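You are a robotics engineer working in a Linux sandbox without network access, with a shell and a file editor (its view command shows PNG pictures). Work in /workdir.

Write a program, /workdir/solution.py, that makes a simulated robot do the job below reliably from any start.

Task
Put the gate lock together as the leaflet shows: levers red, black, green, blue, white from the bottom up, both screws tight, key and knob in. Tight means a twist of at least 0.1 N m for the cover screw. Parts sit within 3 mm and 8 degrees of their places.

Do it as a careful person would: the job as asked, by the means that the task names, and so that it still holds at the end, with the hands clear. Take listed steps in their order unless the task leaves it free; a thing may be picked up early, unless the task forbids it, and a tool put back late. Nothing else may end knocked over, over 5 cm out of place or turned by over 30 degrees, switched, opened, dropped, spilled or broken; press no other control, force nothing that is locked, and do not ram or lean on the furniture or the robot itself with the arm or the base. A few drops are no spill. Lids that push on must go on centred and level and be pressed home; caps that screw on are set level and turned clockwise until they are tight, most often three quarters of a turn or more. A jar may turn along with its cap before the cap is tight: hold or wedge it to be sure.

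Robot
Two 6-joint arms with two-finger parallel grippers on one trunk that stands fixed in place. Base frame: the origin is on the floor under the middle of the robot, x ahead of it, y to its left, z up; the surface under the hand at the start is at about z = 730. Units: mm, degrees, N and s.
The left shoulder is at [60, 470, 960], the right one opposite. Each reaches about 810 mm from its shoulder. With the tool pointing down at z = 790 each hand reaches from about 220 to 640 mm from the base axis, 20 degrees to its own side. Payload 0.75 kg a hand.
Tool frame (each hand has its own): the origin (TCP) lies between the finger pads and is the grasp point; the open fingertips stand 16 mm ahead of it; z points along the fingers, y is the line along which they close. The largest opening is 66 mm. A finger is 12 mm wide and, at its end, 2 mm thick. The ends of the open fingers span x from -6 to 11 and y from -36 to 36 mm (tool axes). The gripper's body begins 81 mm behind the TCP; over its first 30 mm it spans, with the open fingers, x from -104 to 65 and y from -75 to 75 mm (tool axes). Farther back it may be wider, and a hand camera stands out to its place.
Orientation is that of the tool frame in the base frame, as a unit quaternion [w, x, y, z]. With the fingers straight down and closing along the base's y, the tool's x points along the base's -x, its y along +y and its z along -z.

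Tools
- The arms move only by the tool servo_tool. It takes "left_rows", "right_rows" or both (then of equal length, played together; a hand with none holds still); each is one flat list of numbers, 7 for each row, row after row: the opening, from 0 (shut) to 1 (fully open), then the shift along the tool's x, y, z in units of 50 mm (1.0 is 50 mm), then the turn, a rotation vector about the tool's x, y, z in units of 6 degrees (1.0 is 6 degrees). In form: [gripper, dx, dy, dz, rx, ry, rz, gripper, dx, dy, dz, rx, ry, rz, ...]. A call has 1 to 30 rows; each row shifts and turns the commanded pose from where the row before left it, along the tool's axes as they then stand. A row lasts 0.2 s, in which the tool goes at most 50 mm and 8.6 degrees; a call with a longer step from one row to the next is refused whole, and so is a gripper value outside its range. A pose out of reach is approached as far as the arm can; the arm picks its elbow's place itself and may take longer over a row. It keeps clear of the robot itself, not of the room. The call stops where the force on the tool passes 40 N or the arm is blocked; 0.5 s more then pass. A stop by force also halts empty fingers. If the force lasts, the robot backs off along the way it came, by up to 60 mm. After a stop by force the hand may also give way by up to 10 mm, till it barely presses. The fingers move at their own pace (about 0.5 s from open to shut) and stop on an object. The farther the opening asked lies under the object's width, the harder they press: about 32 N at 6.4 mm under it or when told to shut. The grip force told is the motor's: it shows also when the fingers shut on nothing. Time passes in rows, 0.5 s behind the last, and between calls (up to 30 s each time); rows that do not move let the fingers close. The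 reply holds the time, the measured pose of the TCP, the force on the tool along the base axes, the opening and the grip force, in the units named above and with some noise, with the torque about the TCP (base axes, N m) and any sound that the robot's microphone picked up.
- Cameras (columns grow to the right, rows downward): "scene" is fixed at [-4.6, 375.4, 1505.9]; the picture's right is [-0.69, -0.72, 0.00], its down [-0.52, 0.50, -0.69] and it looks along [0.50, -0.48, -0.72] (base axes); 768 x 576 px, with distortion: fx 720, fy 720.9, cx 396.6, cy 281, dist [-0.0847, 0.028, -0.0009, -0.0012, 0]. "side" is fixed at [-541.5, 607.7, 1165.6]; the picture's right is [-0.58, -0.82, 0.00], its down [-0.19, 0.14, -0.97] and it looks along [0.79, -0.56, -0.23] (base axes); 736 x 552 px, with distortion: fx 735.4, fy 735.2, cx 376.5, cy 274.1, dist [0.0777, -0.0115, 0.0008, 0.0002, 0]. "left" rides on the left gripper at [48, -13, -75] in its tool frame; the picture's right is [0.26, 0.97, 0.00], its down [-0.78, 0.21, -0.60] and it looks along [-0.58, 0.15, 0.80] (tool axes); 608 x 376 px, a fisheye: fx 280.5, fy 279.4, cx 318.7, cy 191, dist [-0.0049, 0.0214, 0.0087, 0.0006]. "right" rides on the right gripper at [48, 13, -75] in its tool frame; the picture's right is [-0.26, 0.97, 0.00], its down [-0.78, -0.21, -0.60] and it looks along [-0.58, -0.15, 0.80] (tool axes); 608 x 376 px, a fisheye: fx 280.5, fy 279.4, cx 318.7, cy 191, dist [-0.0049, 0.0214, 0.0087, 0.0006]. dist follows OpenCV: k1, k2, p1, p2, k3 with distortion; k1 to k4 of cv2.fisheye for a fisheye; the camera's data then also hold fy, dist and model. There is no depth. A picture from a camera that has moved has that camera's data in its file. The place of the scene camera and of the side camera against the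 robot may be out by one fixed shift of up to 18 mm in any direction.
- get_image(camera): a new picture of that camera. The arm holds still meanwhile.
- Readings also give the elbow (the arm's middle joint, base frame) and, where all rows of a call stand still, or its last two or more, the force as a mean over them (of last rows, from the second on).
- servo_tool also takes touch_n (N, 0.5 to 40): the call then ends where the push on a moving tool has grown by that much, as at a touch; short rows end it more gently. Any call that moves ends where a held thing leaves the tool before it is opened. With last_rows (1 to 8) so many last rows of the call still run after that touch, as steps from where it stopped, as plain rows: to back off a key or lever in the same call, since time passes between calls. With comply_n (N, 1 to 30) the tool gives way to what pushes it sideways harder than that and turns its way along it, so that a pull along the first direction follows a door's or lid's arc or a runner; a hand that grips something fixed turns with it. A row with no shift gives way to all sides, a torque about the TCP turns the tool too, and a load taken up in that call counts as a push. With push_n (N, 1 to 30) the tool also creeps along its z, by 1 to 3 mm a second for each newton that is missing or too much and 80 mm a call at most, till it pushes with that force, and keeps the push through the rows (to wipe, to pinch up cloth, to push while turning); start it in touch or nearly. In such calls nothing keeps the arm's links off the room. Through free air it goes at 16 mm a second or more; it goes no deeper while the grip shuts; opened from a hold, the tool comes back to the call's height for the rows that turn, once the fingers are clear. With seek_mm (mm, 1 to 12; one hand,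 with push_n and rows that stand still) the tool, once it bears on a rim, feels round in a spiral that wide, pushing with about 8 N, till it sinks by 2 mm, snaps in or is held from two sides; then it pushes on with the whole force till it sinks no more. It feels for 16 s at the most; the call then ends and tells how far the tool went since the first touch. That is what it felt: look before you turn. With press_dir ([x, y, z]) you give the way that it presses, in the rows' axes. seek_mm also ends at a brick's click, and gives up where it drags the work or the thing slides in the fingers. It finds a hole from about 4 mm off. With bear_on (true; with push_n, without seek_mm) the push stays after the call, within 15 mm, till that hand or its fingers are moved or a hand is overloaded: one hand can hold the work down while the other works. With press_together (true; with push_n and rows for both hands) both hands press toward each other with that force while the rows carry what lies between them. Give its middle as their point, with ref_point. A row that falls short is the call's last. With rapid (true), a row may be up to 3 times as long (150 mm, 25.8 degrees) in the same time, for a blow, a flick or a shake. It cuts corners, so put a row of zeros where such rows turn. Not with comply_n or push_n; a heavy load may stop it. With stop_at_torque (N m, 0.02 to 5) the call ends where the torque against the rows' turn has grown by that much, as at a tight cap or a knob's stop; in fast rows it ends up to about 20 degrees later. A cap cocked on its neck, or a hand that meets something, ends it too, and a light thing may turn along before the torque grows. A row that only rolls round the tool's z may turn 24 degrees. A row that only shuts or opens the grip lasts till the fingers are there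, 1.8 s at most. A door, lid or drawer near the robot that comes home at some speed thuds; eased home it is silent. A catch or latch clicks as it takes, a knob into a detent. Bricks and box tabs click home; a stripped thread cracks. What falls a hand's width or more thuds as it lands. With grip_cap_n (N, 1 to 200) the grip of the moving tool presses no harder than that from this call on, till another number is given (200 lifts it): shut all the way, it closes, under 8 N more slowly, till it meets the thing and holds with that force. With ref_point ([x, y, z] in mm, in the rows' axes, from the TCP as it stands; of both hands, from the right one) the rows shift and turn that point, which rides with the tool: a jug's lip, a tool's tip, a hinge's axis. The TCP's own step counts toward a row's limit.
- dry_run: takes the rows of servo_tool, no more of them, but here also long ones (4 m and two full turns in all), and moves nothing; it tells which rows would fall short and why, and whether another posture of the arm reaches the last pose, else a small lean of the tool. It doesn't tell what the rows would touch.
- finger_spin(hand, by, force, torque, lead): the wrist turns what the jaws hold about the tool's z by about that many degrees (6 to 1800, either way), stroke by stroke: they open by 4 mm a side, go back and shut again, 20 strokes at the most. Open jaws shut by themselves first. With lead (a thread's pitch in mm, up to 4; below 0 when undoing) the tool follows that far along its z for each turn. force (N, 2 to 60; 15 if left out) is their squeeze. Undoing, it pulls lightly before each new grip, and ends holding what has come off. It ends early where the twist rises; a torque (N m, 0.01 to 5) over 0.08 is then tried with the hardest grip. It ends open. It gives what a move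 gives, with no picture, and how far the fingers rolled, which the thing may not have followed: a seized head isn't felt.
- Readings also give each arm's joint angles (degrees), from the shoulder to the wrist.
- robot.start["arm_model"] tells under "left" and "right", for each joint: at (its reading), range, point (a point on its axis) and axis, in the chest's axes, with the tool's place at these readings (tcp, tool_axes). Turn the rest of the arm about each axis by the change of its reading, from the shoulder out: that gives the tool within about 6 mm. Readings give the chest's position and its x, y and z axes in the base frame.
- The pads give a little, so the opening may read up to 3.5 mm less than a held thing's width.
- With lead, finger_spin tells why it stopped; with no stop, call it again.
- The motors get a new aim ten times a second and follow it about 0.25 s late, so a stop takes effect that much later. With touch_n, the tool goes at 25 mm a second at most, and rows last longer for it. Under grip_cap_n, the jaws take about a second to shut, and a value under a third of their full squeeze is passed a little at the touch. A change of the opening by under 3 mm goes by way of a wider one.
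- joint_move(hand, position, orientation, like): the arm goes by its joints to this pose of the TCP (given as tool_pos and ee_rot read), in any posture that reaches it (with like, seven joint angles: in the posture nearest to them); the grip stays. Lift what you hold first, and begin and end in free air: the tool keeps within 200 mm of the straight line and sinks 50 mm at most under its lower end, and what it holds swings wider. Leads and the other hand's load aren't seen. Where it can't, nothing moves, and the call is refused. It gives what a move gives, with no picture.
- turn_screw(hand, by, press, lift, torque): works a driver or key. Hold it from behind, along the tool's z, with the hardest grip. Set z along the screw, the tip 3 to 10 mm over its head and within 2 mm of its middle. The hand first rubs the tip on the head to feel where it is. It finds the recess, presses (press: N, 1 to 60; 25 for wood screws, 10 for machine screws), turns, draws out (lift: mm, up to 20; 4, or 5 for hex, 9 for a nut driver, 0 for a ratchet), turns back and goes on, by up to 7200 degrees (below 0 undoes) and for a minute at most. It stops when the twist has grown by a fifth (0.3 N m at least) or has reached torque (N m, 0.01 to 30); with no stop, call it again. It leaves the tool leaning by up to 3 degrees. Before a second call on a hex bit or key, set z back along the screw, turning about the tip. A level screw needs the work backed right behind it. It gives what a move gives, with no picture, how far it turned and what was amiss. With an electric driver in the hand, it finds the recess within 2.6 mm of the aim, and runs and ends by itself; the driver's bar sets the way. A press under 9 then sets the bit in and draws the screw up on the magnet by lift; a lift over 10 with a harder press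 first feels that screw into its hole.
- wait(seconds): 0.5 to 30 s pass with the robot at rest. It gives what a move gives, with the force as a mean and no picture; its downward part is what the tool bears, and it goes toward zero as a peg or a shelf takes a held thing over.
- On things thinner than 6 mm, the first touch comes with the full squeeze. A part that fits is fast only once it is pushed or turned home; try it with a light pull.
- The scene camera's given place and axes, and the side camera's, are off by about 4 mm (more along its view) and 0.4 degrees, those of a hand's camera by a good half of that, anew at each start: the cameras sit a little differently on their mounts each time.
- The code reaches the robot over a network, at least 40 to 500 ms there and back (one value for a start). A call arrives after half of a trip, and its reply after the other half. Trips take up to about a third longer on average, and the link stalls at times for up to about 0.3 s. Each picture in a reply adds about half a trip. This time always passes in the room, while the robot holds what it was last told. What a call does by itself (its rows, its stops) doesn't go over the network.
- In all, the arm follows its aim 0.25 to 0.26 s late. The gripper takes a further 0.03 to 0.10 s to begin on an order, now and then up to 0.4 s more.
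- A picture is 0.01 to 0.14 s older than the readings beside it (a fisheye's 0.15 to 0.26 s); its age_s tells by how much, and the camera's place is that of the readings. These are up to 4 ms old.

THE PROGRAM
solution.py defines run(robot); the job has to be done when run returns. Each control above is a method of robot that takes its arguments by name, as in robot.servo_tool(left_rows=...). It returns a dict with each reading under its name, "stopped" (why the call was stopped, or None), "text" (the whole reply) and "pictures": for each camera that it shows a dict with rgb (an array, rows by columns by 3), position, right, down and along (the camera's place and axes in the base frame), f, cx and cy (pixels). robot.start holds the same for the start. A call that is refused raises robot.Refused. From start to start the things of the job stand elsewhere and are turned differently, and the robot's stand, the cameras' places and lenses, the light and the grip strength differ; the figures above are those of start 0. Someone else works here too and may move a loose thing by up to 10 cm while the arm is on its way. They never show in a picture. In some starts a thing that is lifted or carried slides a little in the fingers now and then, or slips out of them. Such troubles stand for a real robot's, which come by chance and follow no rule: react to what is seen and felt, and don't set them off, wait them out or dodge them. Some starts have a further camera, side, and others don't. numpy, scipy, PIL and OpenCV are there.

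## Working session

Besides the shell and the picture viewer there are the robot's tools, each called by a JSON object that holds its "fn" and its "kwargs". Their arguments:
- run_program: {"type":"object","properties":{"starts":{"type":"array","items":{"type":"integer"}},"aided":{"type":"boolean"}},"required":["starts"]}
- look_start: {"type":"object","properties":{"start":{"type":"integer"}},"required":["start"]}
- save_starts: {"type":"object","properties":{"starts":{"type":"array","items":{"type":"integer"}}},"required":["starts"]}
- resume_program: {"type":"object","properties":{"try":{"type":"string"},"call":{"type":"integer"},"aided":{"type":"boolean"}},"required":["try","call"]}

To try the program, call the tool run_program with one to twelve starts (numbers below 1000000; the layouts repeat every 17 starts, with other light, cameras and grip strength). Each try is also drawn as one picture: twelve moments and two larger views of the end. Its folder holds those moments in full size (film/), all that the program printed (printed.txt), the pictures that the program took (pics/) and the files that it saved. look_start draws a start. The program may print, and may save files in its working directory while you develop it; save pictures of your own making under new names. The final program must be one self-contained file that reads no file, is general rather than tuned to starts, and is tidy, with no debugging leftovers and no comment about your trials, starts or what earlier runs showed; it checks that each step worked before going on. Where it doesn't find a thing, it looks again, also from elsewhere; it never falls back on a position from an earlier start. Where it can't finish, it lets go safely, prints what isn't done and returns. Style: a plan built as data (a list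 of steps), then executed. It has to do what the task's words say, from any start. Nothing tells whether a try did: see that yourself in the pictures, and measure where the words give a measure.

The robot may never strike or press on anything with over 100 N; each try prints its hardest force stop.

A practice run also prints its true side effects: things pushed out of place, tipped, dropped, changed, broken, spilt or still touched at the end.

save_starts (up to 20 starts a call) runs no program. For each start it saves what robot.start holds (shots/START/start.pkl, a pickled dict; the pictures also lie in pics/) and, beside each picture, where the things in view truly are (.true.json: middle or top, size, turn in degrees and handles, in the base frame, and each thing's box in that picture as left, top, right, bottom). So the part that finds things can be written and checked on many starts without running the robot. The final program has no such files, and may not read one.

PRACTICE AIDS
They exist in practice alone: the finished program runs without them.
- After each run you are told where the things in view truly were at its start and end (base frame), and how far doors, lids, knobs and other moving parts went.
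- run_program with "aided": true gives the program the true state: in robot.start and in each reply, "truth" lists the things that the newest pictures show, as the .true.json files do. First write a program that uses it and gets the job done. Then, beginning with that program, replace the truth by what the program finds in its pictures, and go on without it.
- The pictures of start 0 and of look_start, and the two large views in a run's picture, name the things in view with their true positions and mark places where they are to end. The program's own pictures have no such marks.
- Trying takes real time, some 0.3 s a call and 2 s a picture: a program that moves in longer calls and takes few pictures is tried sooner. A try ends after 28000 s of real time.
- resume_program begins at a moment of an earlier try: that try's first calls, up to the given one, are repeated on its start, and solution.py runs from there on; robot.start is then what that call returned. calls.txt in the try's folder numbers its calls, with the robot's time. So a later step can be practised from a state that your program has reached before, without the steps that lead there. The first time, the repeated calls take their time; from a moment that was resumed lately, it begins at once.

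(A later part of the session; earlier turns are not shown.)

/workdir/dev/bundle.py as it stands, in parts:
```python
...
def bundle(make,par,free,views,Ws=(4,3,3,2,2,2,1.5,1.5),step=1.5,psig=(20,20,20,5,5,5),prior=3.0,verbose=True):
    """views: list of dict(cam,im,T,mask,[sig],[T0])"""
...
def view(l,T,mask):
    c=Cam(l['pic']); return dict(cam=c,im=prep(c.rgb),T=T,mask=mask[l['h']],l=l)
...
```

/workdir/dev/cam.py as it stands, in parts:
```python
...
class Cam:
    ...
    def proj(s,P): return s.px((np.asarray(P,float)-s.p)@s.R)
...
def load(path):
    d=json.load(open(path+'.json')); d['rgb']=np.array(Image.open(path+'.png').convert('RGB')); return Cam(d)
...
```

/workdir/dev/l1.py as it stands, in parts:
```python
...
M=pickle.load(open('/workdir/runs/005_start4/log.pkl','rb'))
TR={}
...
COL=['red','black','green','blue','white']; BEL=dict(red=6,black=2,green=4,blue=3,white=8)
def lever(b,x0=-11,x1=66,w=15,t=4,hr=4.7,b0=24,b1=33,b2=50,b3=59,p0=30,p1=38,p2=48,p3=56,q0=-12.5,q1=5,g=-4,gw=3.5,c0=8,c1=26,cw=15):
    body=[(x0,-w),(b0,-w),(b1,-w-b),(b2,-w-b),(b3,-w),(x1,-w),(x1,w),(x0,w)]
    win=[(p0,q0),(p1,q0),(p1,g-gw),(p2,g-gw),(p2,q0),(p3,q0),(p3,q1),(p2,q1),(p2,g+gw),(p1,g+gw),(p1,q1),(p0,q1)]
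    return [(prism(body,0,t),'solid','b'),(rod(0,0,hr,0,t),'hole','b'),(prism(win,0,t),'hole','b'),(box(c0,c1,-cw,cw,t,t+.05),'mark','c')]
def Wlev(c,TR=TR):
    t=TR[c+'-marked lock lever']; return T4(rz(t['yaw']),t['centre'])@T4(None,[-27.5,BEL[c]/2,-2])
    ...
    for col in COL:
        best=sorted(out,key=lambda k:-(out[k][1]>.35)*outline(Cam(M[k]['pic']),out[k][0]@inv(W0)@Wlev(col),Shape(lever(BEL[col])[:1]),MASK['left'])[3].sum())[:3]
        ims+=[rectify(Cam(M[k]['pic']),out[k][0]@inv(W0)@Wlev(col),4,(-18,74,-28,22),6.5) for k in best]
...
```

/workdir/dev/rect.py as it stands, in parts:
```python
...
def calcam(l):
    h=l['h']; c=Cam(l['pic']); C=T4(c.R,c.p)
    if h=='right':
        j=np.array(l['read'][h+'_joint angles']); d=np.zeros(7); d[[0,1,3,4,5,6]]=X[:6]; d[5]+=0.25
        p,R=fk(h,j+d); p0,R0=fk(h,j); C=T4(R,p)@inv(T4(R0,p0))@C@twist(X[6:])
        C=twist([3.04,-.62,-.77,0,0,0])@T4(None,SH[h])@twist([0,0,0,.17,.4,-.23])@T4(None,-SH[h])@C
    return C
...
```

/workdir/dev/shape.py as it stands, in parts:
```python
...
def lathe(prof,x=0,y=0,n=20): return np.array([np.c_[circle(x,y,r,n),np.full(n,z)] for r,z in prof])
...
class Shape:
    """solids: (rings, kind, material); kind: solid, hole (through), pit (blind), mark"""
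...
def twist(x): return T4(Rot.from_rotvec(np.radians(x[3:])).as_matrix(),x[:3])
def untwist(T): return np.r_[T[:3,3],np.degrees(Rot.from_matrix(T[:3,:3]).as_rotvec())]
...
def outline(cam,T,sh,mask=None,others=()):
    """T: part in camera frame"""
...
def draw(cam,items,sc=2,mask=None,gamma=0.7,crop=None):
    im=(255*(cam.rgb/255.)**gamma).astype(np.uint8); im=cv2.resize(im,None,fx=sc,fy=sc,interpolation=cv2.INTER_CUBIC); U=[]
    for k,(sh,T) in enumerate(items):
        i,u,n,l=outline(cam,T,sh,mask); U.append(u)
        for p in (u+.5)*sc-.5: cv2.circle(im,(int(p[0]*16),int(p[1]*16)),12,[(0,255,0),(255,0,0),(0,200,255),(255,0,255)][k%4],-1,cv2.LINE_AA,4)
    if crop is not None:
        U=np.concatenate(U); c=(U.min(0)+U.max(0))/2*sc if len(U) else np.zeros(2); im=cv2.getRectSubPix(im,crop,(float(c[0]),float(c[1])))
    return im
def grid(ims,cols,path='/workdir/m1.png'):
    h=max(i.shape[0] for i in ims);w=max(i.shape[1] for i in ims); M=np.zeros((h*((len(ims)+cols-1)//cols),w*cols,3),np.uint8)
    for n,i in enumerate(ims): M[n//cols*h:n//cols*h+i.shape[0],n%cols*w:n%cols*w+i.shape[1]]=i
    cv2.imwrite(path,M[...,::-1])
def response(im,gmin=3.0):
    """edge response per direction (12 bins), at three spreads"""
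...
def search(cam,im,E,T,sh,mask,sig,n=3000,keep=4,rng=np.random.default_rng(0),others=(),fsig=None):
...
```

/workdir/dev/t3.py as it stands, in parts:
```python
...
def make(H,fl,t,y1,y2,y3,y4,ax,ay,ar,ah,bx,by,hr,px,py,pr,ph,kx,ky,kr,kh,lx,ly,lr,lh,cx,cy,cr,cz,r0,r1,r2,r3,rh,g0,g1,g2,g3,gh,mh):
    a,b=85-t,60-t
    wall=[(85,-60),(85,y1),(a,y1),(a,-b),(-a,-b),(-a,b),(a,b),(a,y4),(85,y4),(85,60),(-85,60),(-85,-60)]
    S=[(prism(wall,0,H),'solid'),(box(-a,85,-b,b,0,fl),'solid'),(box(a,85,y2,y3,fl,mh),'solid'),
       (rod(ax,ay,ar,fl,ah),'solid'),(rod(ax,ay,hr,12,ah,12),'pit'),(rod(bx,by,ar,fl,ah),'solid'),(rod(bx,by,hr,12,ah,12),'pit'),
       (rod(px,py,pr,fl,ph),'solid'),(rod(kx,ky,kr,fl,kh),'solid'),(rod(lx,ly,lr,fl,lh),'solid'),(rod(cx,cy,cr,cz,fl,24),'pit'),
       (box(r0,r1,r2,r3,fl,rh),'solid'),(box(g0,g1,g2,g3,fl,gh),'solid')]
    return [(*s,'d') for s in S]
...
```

View /workdir/m1.png

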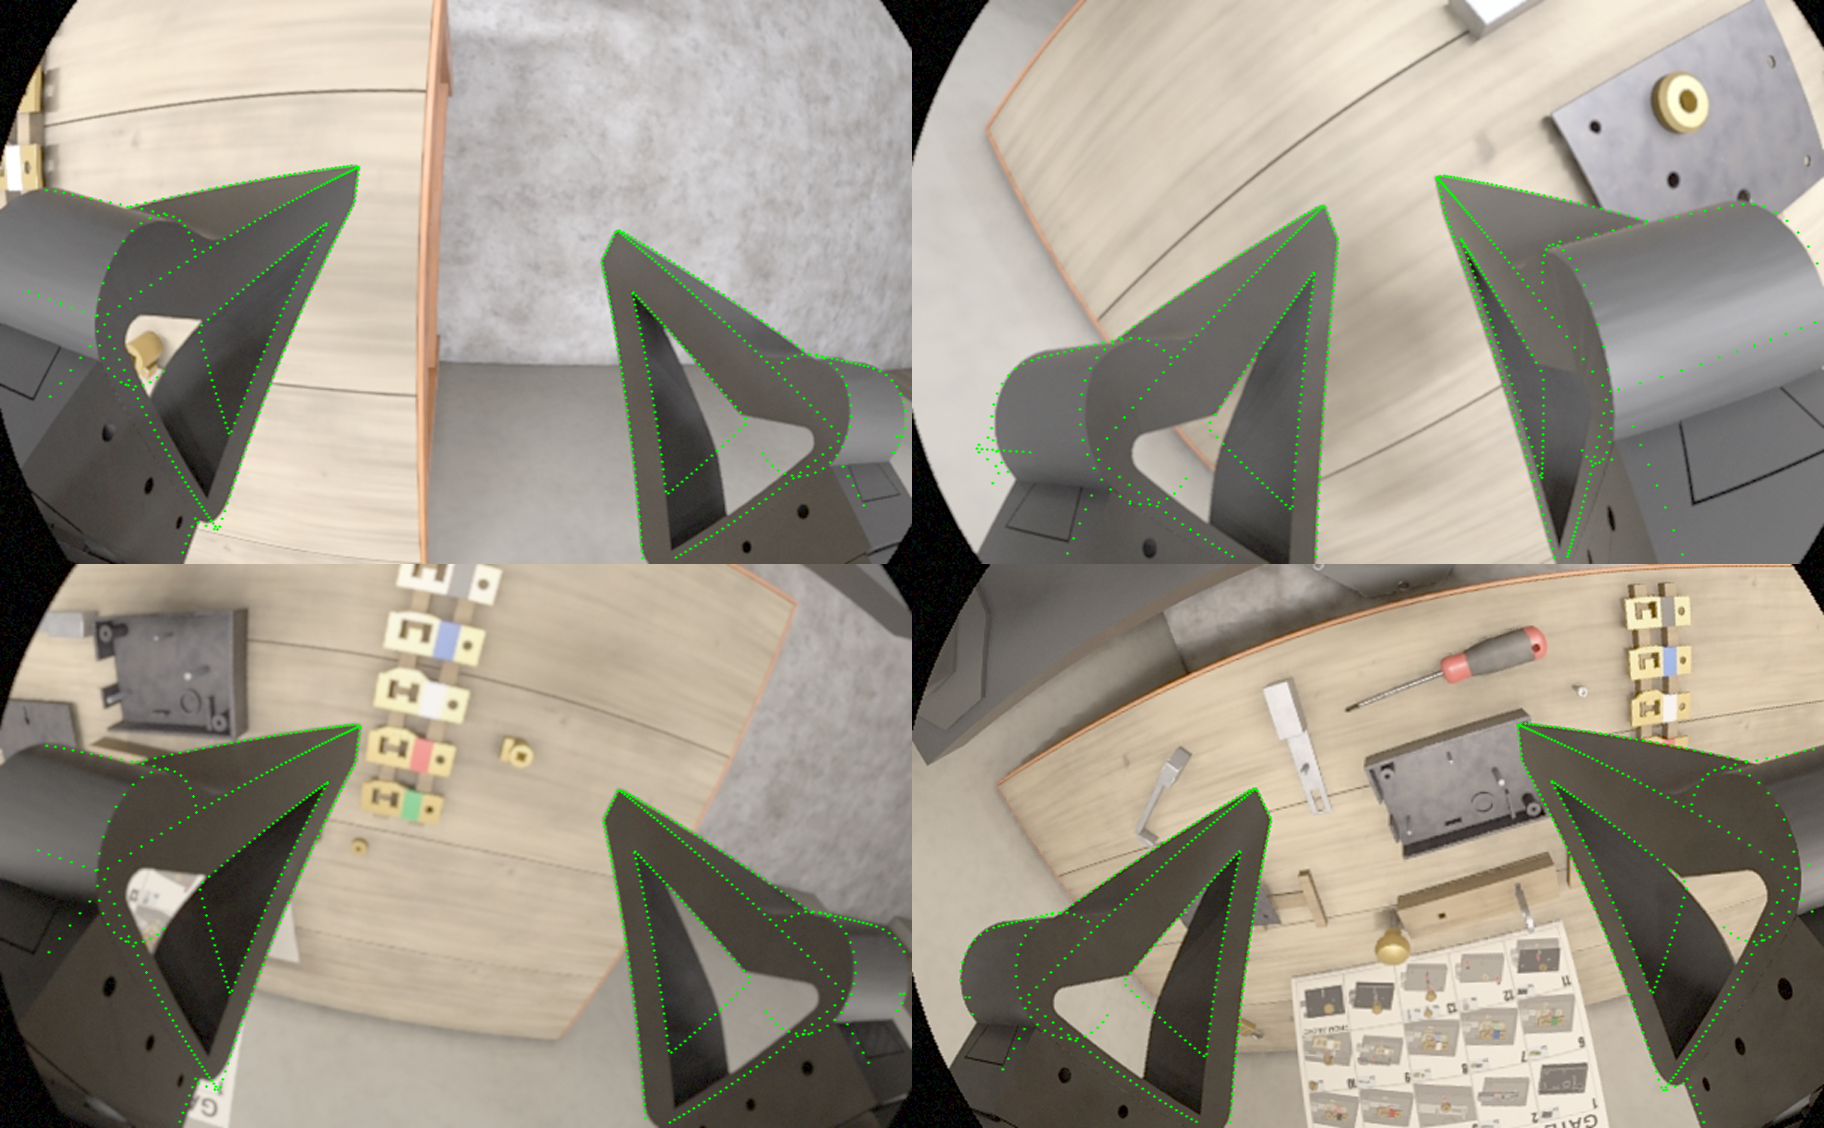

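```bash
cd /workdir; sed -i 's/-(out\[k\]\[1\]>.35)\*outline/-outline/' dev/l1.py; python3 dev/l1.py | tail -1
```

```text
1 0.76 787 [ 1.31 -0.23 -1.4   0.56  2.07 -1.95]
```

View /workdir/m1.png

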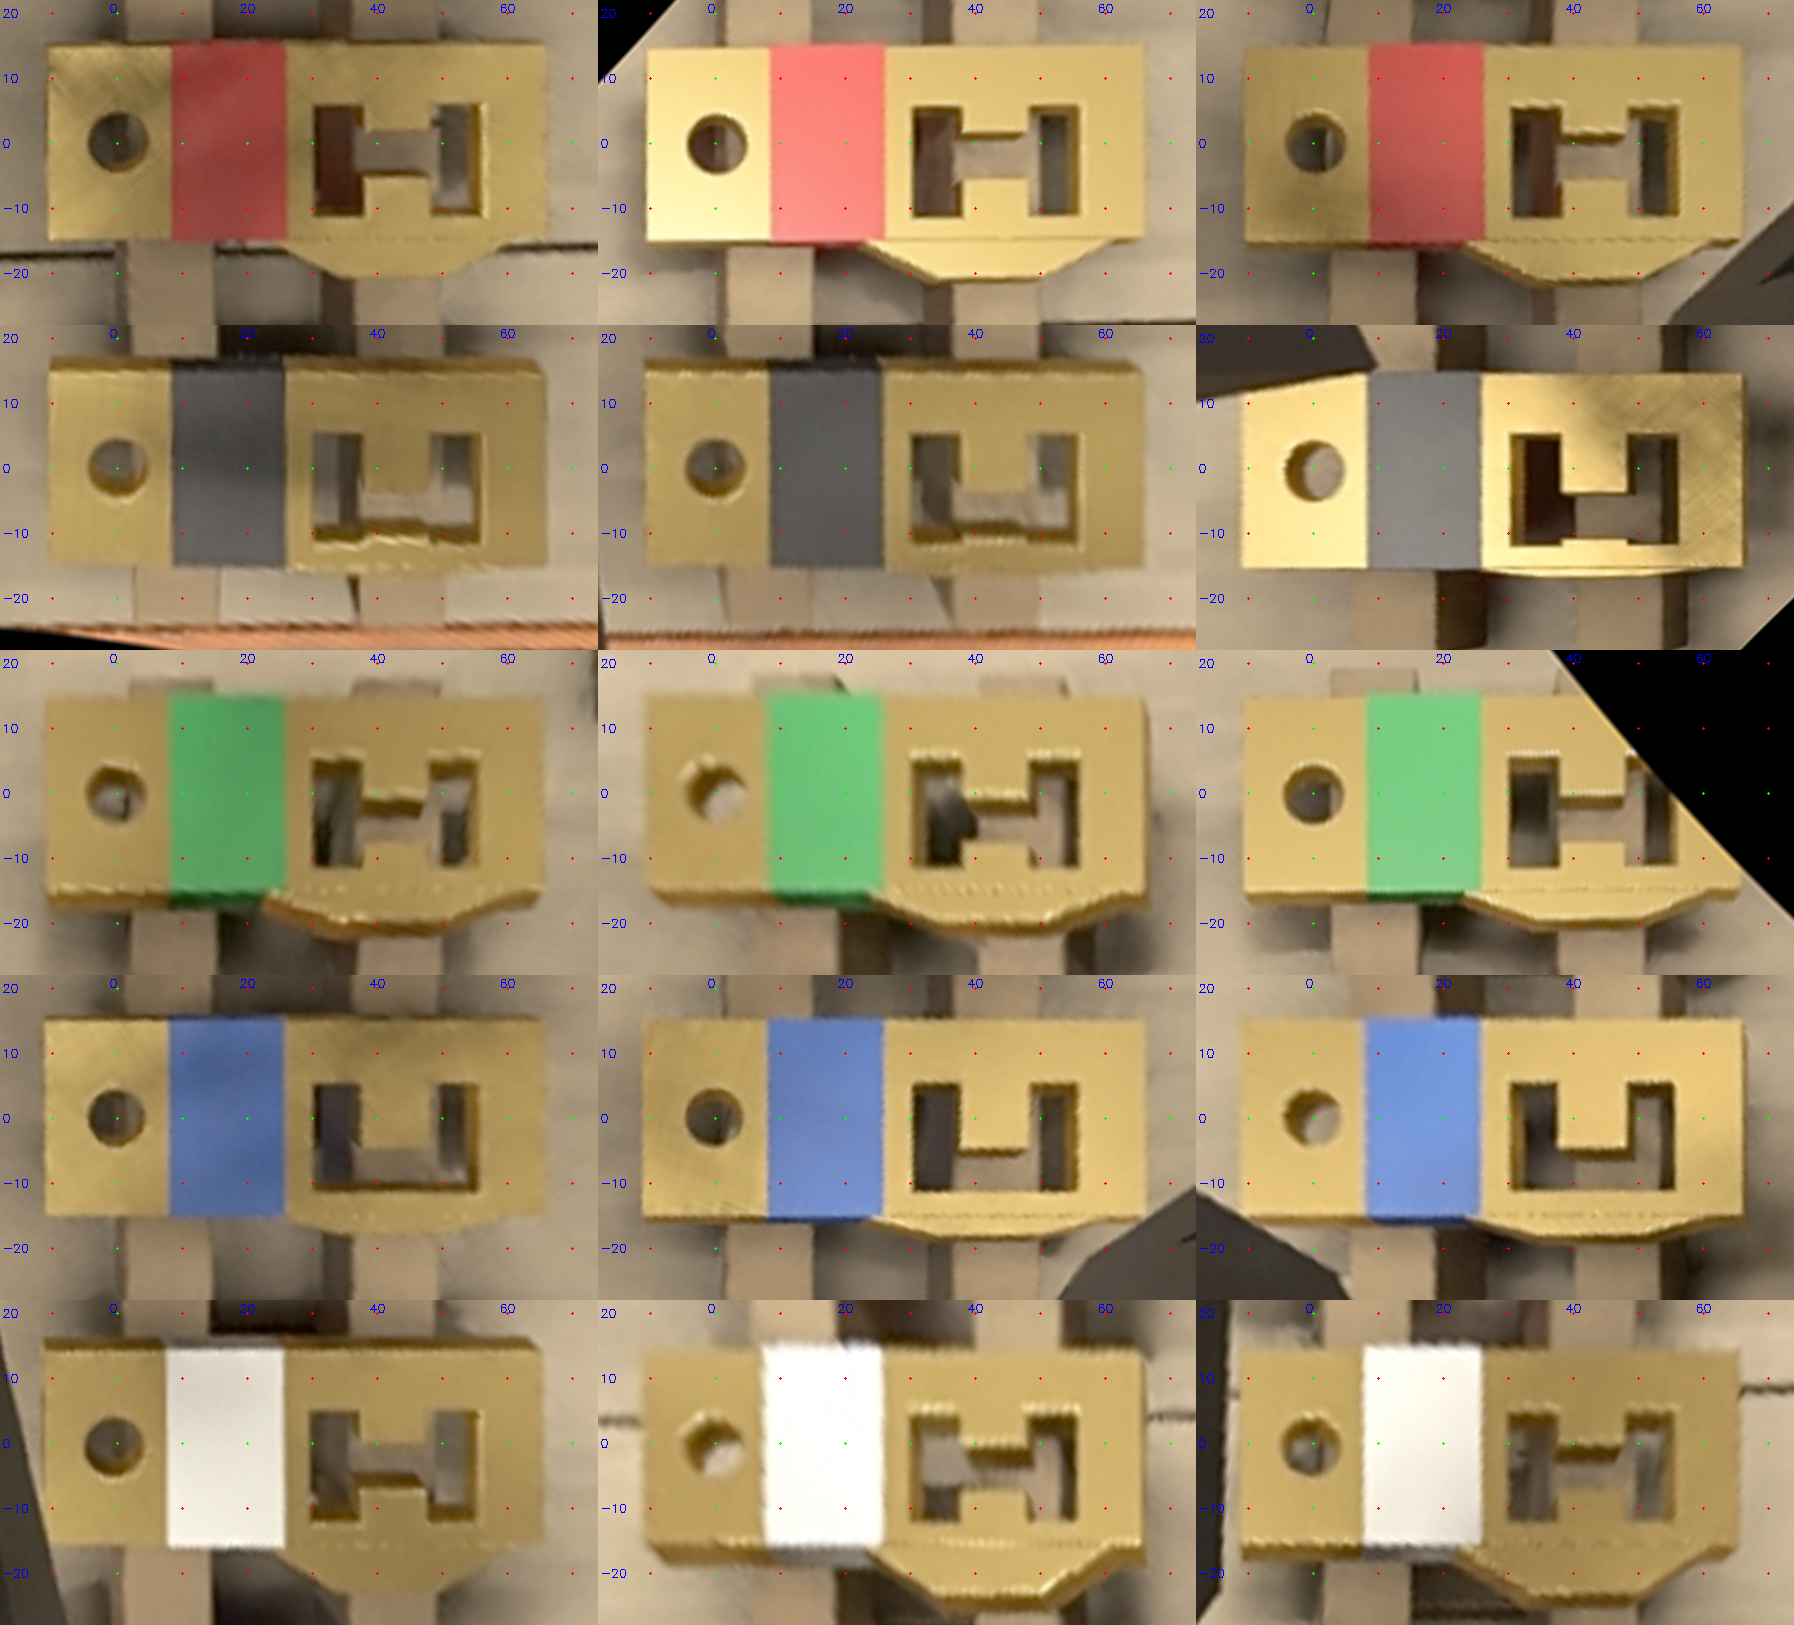

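```bash
cd /workdir; cat > dev/l2.py <<'E'
from l1 import *
from scipy.optimize import least_squares
out=pickle.load(open('/workdir/dev/rackT.pkl','rb')); W0=Wlev('white')
G=dict(red=-2,black=-7.5,green=-4,blue=-7.8,white=-3)
if __name__=='__main__':
  for col in COL:
    par=dict(b=BEL[col],x0=-11,x1=66,w=15,t=4,hr=4.6,b0=24,b1=33,b2=50,b3=59,p0=30,p1=38,p2=48,p3=56,q0=-11.5,q1=5.5,g=G[col],gw=3.5,c0=8,c1=26)
    V=[view(M[k],out[k][0]@inv(W0)@Wlev(col),MASK) for k in out]; sh=Shape(lever(**par))
    V=[v for v in V if outline(v['cam'],v['T'],sh,v['mask'])[3].sum()>600]
    print(col,len(V)); bundle(lever,par,list(par),V,psig=(.5,.5,.1,.1,.1,.5),Ws=(3,3,2,2,2,1.5,1.5))
h='left'
def camx(l,x):
    c=Cam(l['pic']); j=np.array(l['read'][h+'_joint angles']); d=np.zeros(7); d[[0,1,3,4,5,6]]=x[:6]
    p,R=fk(h,j+d); p0,R0=fk(h,j); return twist(np.r_[x[12:15],0,0,0])@T4(R,p)@inv(T4(R0,p0))@T4(c.R,c.p)@twist(x[6:12])
def res(x,raw=False):
    e=np.array([untwist(inv(out[k][0])@inv(camx(M[k],x))@W0) for k in out])
    return e if raw else np.r_[(e/[.4,.4,.6,.25,.25,.2]).ravel(),x[:6]/3,x[6:9]/2,x[9:12]/.3,x[12:]/2]
XL=least_squares(res,np.zeros(15),loss='soft_l1').x
if __name__=='__main__': print(XL,res(XL,True).std(0))
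E
cd dev; python3 l2.py
cat > l3.py <<'E'
from l2 import *
def follower(r,H,s,l0,l1,y0,y1,z0,z1): return [(rod(0,0,r,0,H,24),'solid','b'),(box(-s,s,-s,s,0,H),'hole','b'),(box(l0,l1,y0,y1,z0,z1),'solid','b')]
def ring(r,H,hr): return [(rod(0,0,r,0,H,20),'solid','b'),(rod(0,0,hr,0,H,12),'hole','b')]
def screw(r,H,hz,sr,r2,hz2): return [(lathe([(sr,0),(sr,hz),(r,hz),(r,hz2),(r2,H)],n=16),'solid','s')]
ims=[]
def go(make,par,W,ks,Lg,cf,sig,fix=(),sc=5,minl=40):
    sh=Shape(make(**par),1); V=[]
    for k in ks:
        v=view(Lg[k],inv(cf(Lg[k]))@W,MASK); v['k']=k
        if outline(v['cam'],v['T'],sh,v['mask'])[3].sum()<minl: continue
        v['T0']=v['T']; v['sig']=sig
        v['T'],s,_,_=search(v['cam'],v['im'],response(v['im']),v['T'],sh,v['mask'],v['sig'],n=1500); V.append(v)
    par,sh=bundle(make,par,[k for k in par if k not in fix],V,Ws=(5,4,3,3,2,2,2,1.5,1.5),step=1)
    print(np.array([untwist(inv(v['T0'])@v['T']) for v in V]).round(1)[:8])
    ims.extend([draw(v['cam'],[(sh,v['T'])],sc,v['mask'],crop=(380,380),gamma=0.7) for v in V[-5:]]); ims.extend([ims[-1]*0]*(-len(ims)%5))
cl=lambda l:camx(l,XL)
if __name__=='__main__':
    t=TR['brass follower']; print(t)
    go(follower,dict(r=10.8,H=25,s=4.6,l0=-16.5,l1=-9,y0=-10,y1=10,z0=5,z1=15),T4(rz(t['yaw']),[*t['centre'][:2],730])@T4(None,[2.7,0,0]),range(32,41),M,cl,(1.5,1.5,.3,.2,.2,2),sc=4)
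    t=TR['brass ward ring']; go(ring,dict(r=9.5,H=9,hr=2.9),T4(None,[*t['centre'][:2],730]),range(0,8),M,cl,(1.5,1.5,.3,.2,.2,.2))
    tt=M[8]['truth']; tt=tt['things'] if isinstance(tt,dict) else tt; c=Cam(M[8]['pic'])
    t=min([x for x in tt if x['name']=='cover screw'],key=lambda x:np.abs(c.proj(x['centre'])-[318,190]).sum())
    go(screw,dict(r=5.5,H=24,hz=18,sr=2.5,r2=5,hz2=23.3),T4(None,[*t['centre'][:2],730]),range(8,16),M,cl,(1.5,1.5,.3,.2,.2,.2))
    grid(ims,5)
E
python3 l3.py
```

```text
red 16
b=5.87, x0=-10.86, x1=65.92, w=14.98, t=3.52, hr=4.62, b0=22.15, b1=34.23, b2=50.01, b3=61.37, p0=30.13, p1=37.99, p2=48.07, p3=56.03, q0=-11.49, q1=5.65, g=-1.96, gw=3.61, c0=8.17, c1=25.91
scores [0.81, 0.74, 0.71, 0.77, 0.81, 0.83, 0.81, 0.82, 0.91, 0.78, 0.78, 0.77, 0.82, 0.81, 0.8, 0.83]
black 4
b=1.32, x0=-11.01, x1=66.08, w=14.99, t=3.46, hr=4.71, b0=20.65(~1.0), b1=34.02(~0.9), b2=50.25(~0.6), b3=59.06(~0.7), p0=30.22, p1=38.11, p2=48.22, p3=56.19, q0=-11.60, q1=5.79, g=-6.97, gw=3.72, c0=8.15, c1=25.93
scores [0.82, 0.79, 0.81, 0.82]
green 13
b=4.41, x0=-10.94, x1=66.18, w=15.01, t=3.46, hr=4.65, b0=22.27(~0.2), b1=34.10(~0.2), b2=50.31(~0.2), b3=61.54(~0.2), p0=30.19, p1=38.10, p2=48.18, p3=56.20, q0=-11.56, q1=5.78, g=-4.00, gw=3.70, c0=8.24, c1=25.95
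scores [0.89, 0.84, 0.81, 0.81, 0.79, 0.79, 0.85, 0.84, 0.86, 0.83, 0.86, 0.74, 0.81]
blue 10
b=2.74, x0=-11.02, x1=66.09, w=15.09, t=3.73, hr=4.36, b0=22.63(~0.3), b1=34.25(~0.4), b2=50.59(~0.4), b3=61.10(~0.4), p0=30.35, p1=37.69, p2=48.20, p3=55.72, q0=-11.43, q1=5.34, g=-7.98, gw=3.35, c0=8.15, c1=25.83
scores [0.83, 0.84, 0.81, 0.81, 0.82, 0.84, 0.81, 0.8, 0.77, 0.78]
white 13
b=7.31, x0=-10.89, x1=65.84, w=14.96, t=3.51, hr=4.70, b0=22.35, b1=34.06, b2=50.14, b3=61.52, p0=30.08, p1=37.93, p2=48.04, p3=55.98, q0=-11.57, q1=5.81, g=-2.95, gw=3.71, c0=8.01, c1=26.04
scores [0.75, 0.8, 0.8, 0.76, 0.83, 0.85, 0.8, 0.84, 0.78, 0.79, 0.75, 0.8, 0.77]
[-0.93 -0.53  0.11  3.24  0.01 -1.11 -1.85 -0.87  3.33 -0.17  0.22  0.21 -1.25  2.49 -1.65] [0.29 0.4  0.4  0.55 0.34 0.17]
{'name': 'brass follower', 'centre': [493.0, 140.0, 743.0], 'size': [27.0, 22.0, 25.0], 'yaw': 26.0, 'tilt': 0, 'foot_top_z': [730.0, 755.0]}
r=10.13, H=24.43, s=4.28, l0=-16.19, l1=-8.37, y0=-10.35, y1=10.63, z0=6.15, z1=16.29
scores [0.8, 0.83, 0.74, 0.77, 0.81, 0.79, 0.78, 0.77, 0.8]
[[-0.5 -0.5 -0.1 -0.  -0.   0.8]
 [-0.6  0.2  0.1 -0.1  0.1  1. ]
 [-0.4 -0.1 -0.3 -0.1 -0.   0.4]
 [-0.7 -1.7  0.1 -0.   0.1  0.3]
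 [ 1.2 -0.7  0.1 -0.1  0.1  0.1]
 [ 0.7 -0.5  0.2 -0.1  0.1  0.4]
 [ 1.2  0.4 -0.1  0.   0.   0.9]
 [-0.2  0.2 -0.1  0.  -0.   0.8]]
r=9.15, H=8.87, hr=2.74
scores [0.78, 0.85, 0.73, 0.79, 0.8, 0.84, 0.85, 0.88]
[[-0.3 -0.3 -0.   0.  -0.   0. ]
 [ 0.2  0.1 -0.   0.1 -0.   0. ]
 [-0.  -0.3 -0.1  0.  -0.   0. ]
 [ 0.9 -1.5  0.1 -0.   0.   0. ]
 [ 0.9 -0.1  0.2 -0.  -0.   0. ]
 [ 0.7  0.1 -0.  -0.   0.  -0. ]
 [ 0.1 -0.1 -0.1 -0.1 -0.1 -0. ]
 [-0.1  0.3  0.1  0.  -0.1 -0. ]]
r=4.50, H=23.40(~0.3), hz=16.98(~0.3), sr=2.94, r2=4.50, hz2=23.50(~0.4)
scores [0.78, 0.77, 0.8, 0.59, 0.55, 0.5, 0.77, 0.76]
[[-1.1 -0.8  0.   0.  -0.   0. ]
 [-0.2 -0.6  0.  -0.  -0.  -0. ]
 [-0.5  0.1  0.   0.  -0.  -0. ]
 [ 0.  -0.2 -0.  -0.  -0.   0. ]
 [ 1.6 -0.2  0.  -0.  -0.   0. ]
 [ 0.8 -0.9  0.  -0.   0.  -0. ]
 [-0.1 -0.7 -0.   0.  -0.  -0. ]
 [-0.9 -0.1  0.1  0.  -0.  -0. ]]
```

View /workdir/m1.png

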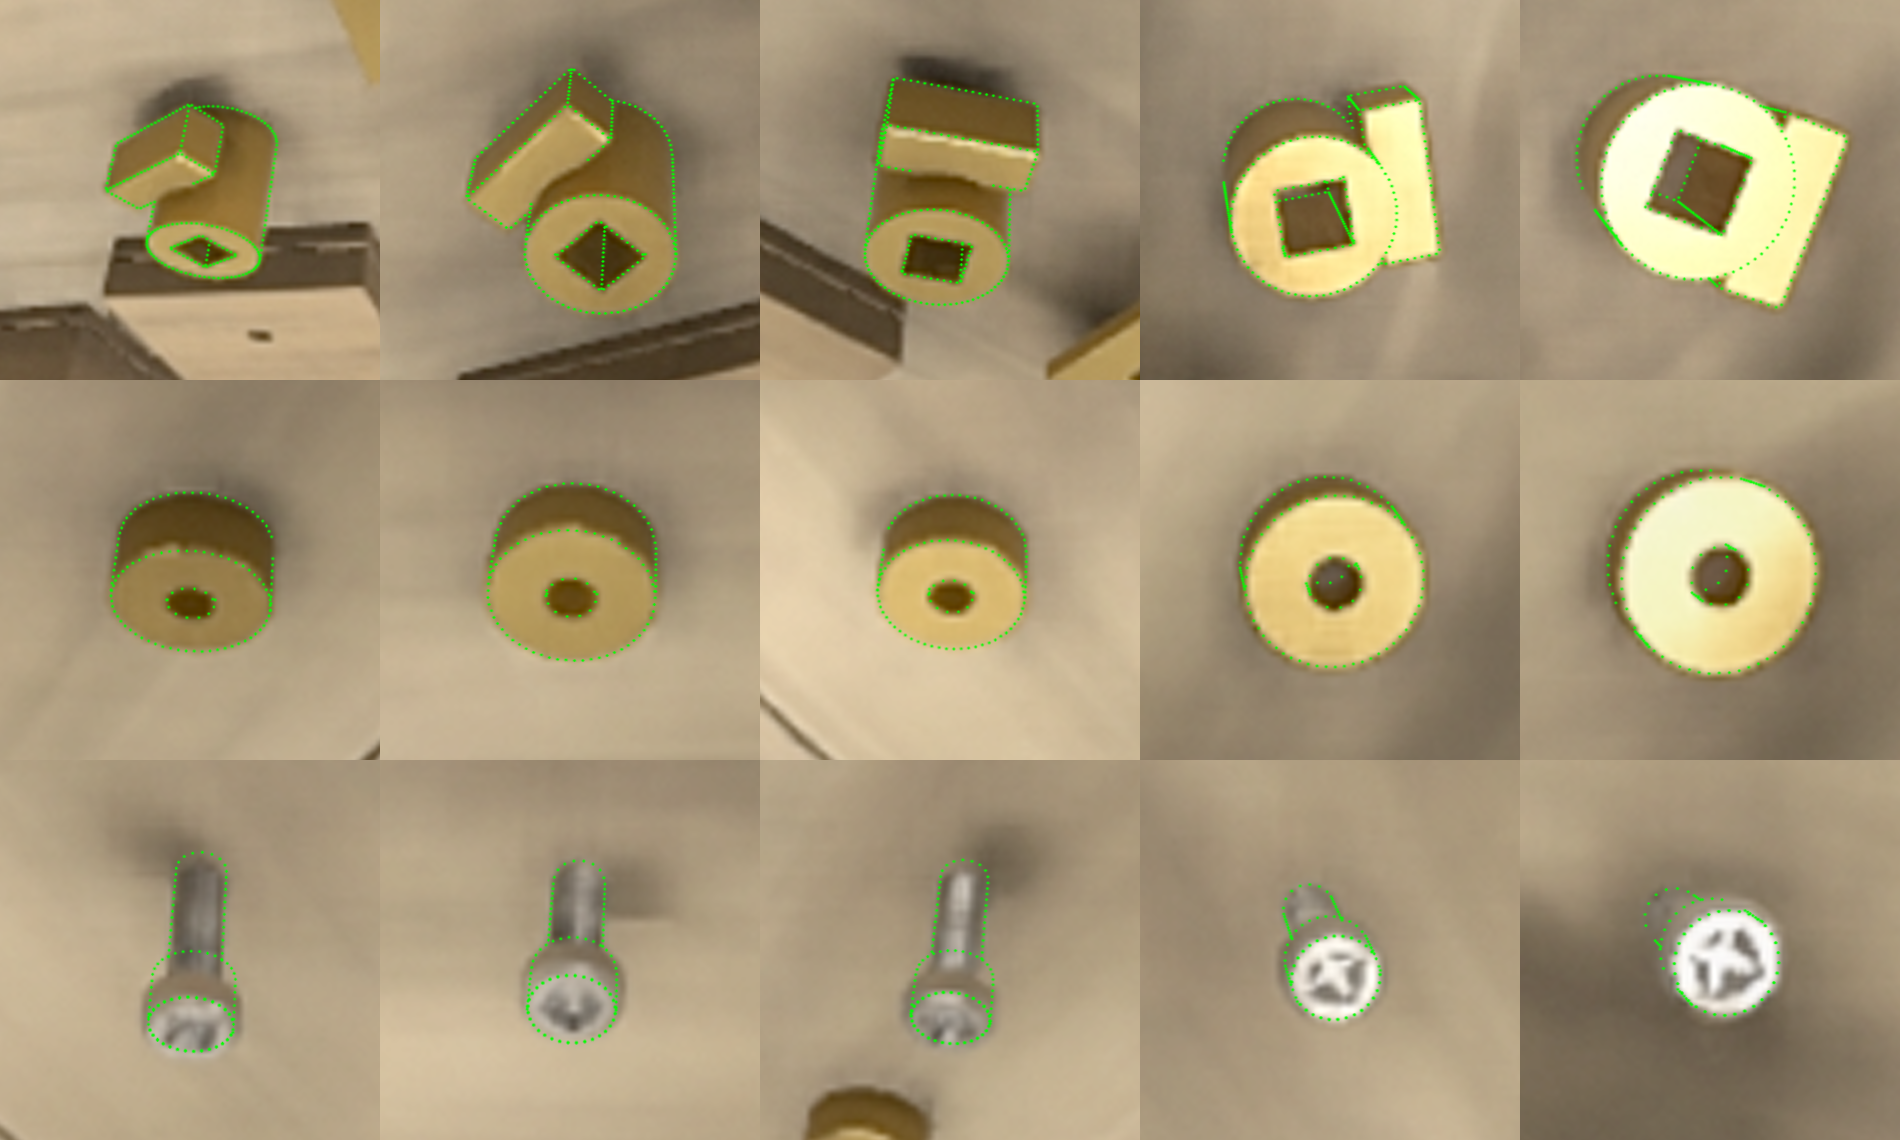

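```bash
cd /workdir/dev; cat > l4.py <<'E'
from l3 import *
def tr(l,n):
    tt=l['truth']; tt=tt['things'] if isinstance(tt,dict) else tt; c=Cam(l['pic'])
    return min([x for x in tt if n in x['name']],key=lambda x:np.abs(c.proj(x['centre'])-[318,190]).sum())
def screw(r,H,hz,sr,r2,hz2,s0): return [(lathe([(s0,0),(sr,2),(sr,hz),(r,hz),(r,hz2),(r2,H)],n=16),'solid','s')]
t=tr(M[8],'cover screw')
go(screw,dict(r=5.5,H=24,hz=19,sr=2.7,r2=4.5,hz2=21.5,s0=2),T4(None,[*t['centre'][:2],730]),range(8,16),M,cl,(1.5,1.5,.2,.2,.2,.2),fix=('r','H'),sc=7)
def key(R,r,t,zc,sr):
    f=lambda a:a[...,[2,0,1]]
    return [(f(rod(0,zc,R,-t,t,24)),'solid','s'),(f(rod(0,zc,r,-t,t,24)),'hole','s'),(rod(0,0,sr,24,zc-R+2),'solid','s')]
t=tr(L[58],'key'); print(t)
go(key,dict(R=18,r=12.5,t=3,zc=68,sr=4.5),T4(rz(t['yaw']),[*t['centre'][:2],736]),range(58,65),L,calcam,(1.5,1.5,.5,.3,.3,1),sc=2.5)
def knob(s,z0,r1,z1,r2,z2,z3,r4,z4,z5,r6,z6,r7): return [(box(-s,s,-s,s,0,z0),'solid','s'),(lathe([(r1,z0),(r1,z1),(r2,z1+.5),(r2,z2),(r4,z4),(23,z5),(23,z3),(r6,z6),(r7,75)],n=24),'solid','b')]
t=tr(L[65],'knob'); print(t)
go(knob,dict(s=4,z0=36,r1=11,z1=40,r2=8,z2=48,r4=18,z4=53,z5=59,z3=64,r6=20,z6=71,r7=10),T4(rz(t['yaw']),[*t['centre'][:2],730]),list(range(65,70)),L,calcam,(1.5,1.5,.5,.3,.3,1),sc=2.5)
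grid(ims,5)
W=T4(rz(t['yaw']),[*t['centre'][:2],730]); o=[]
for k in (65,66,67):
    C=calcam(L[k]); d=inv(W)@C; a=np.degrees(np.arctan2(d[1,3],d[0,3])); print(a,d[:3,3])
    o.append(rv(k,W@T4(rz(a)),0,(-40,40,-15,100),7,plane='x'))
grid(o,3,'/workdir/m2.png')
E
python3 l4.py
```

```text
hz=15.93(~0.2), sr=2.98, r2=4.47, hz2=15.91(~0.7), s0=1.11(~0.5)
scores [0.8, 0.68, 0.69, 0.56, 0.4, 0.47, 0.68, 0.59]
[[-0.9 -0.6  0.   0.  -0.  -0. ]
 [ 0.  -0.5  0.   0.  -0.1  0. ]
 [-0.3 -0.   0.  -0.  -0.1 -0. ]
 [-0.3 -0.7 -0.   0.  -0.   0. ]
 [-0.6  0.1 -0.  -0.  -0.  -0. ]
 [ 0.4 -0.2  0.  -0.   0.  -0. ]
 [-0.1 -0.4 -0.   0.  -0.  -0. ]
 [-0.8  0.   0.  -0.  -0.  -0. ]]
{'name': 'gate key', 'centre': [575.0, -180.0, 779.0], 'size': [10.0, 36.0, 86.0], 'yaw': -90.0, 'tilt': 0, 'foot_top_z': [736.0, 822.0]}
R=17.72, r=14.09, t=3.01, zc=68.35(~0.3), sr=4.46
scores [0.69, 0.62, 0.07, 0.03, 0.2, 0.21, 0.09]
[[ 0.5 -0.7 -0.  -0.   0.3 -0.6]
 [ 0.8 -0.4 -0.2  0.   0.1  0. ]
 [ 3.1  2.5 -0.  -0.1  0.1 -0. ]
 [-1.5  0.8  0.1 -0.  -0.1  0.2]
 [-1.1  0.2  0.3  0.  -0.1 -0. ]
 [-2.5 -1.9 -0.1  0.1 -0.2 -1.1]
 [-0.1 -2.8 -0.2  0.1 -0.  -0.1]]
{'name': 'brass door knob', 'centre': [469.0, -94.0, 767.0], 'size': [46.0, 46.0, 75.0], 'yaw': 91.0, 'tilt': 0, 'foot_top_z': [730.0, 805.0]}
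s=3.79, z0=31.58(~0.2), r1=10.58, z1=31.62(~0.2), r2=1.82(~0.6), z2=48.00(~3.0), r4=19.07(~0.8), z4=49.95(~0.9), z5=54.83(~0.2), z3=58.11(~0.2), r6=17.86(~0.2), z6=69.12(~0.3), r7=9.77
scores [0.62, 0.57, 0.5, 0.51, 0.44]
[[-2.4  1.7 -0.5 -0.1  0.1 -0.1]
 [-2.2  1.9 -0.1 -0.2  0.1 -0.2]
 [-2.3  2.2  0.3  0.2  0.  -0.1]
 [-0.9  1.9 -0.7 -0.3  0.  -0.1]
 [-1.4  1.3  0.4 -0.3 -0.1  0.3]]
121.66906763418761 [-120.78  195.79  232.65]
122.75080925665472 [-87.46 135.97 171.18]
179.86327540270577 [-138.61    0.33  168.84]
```

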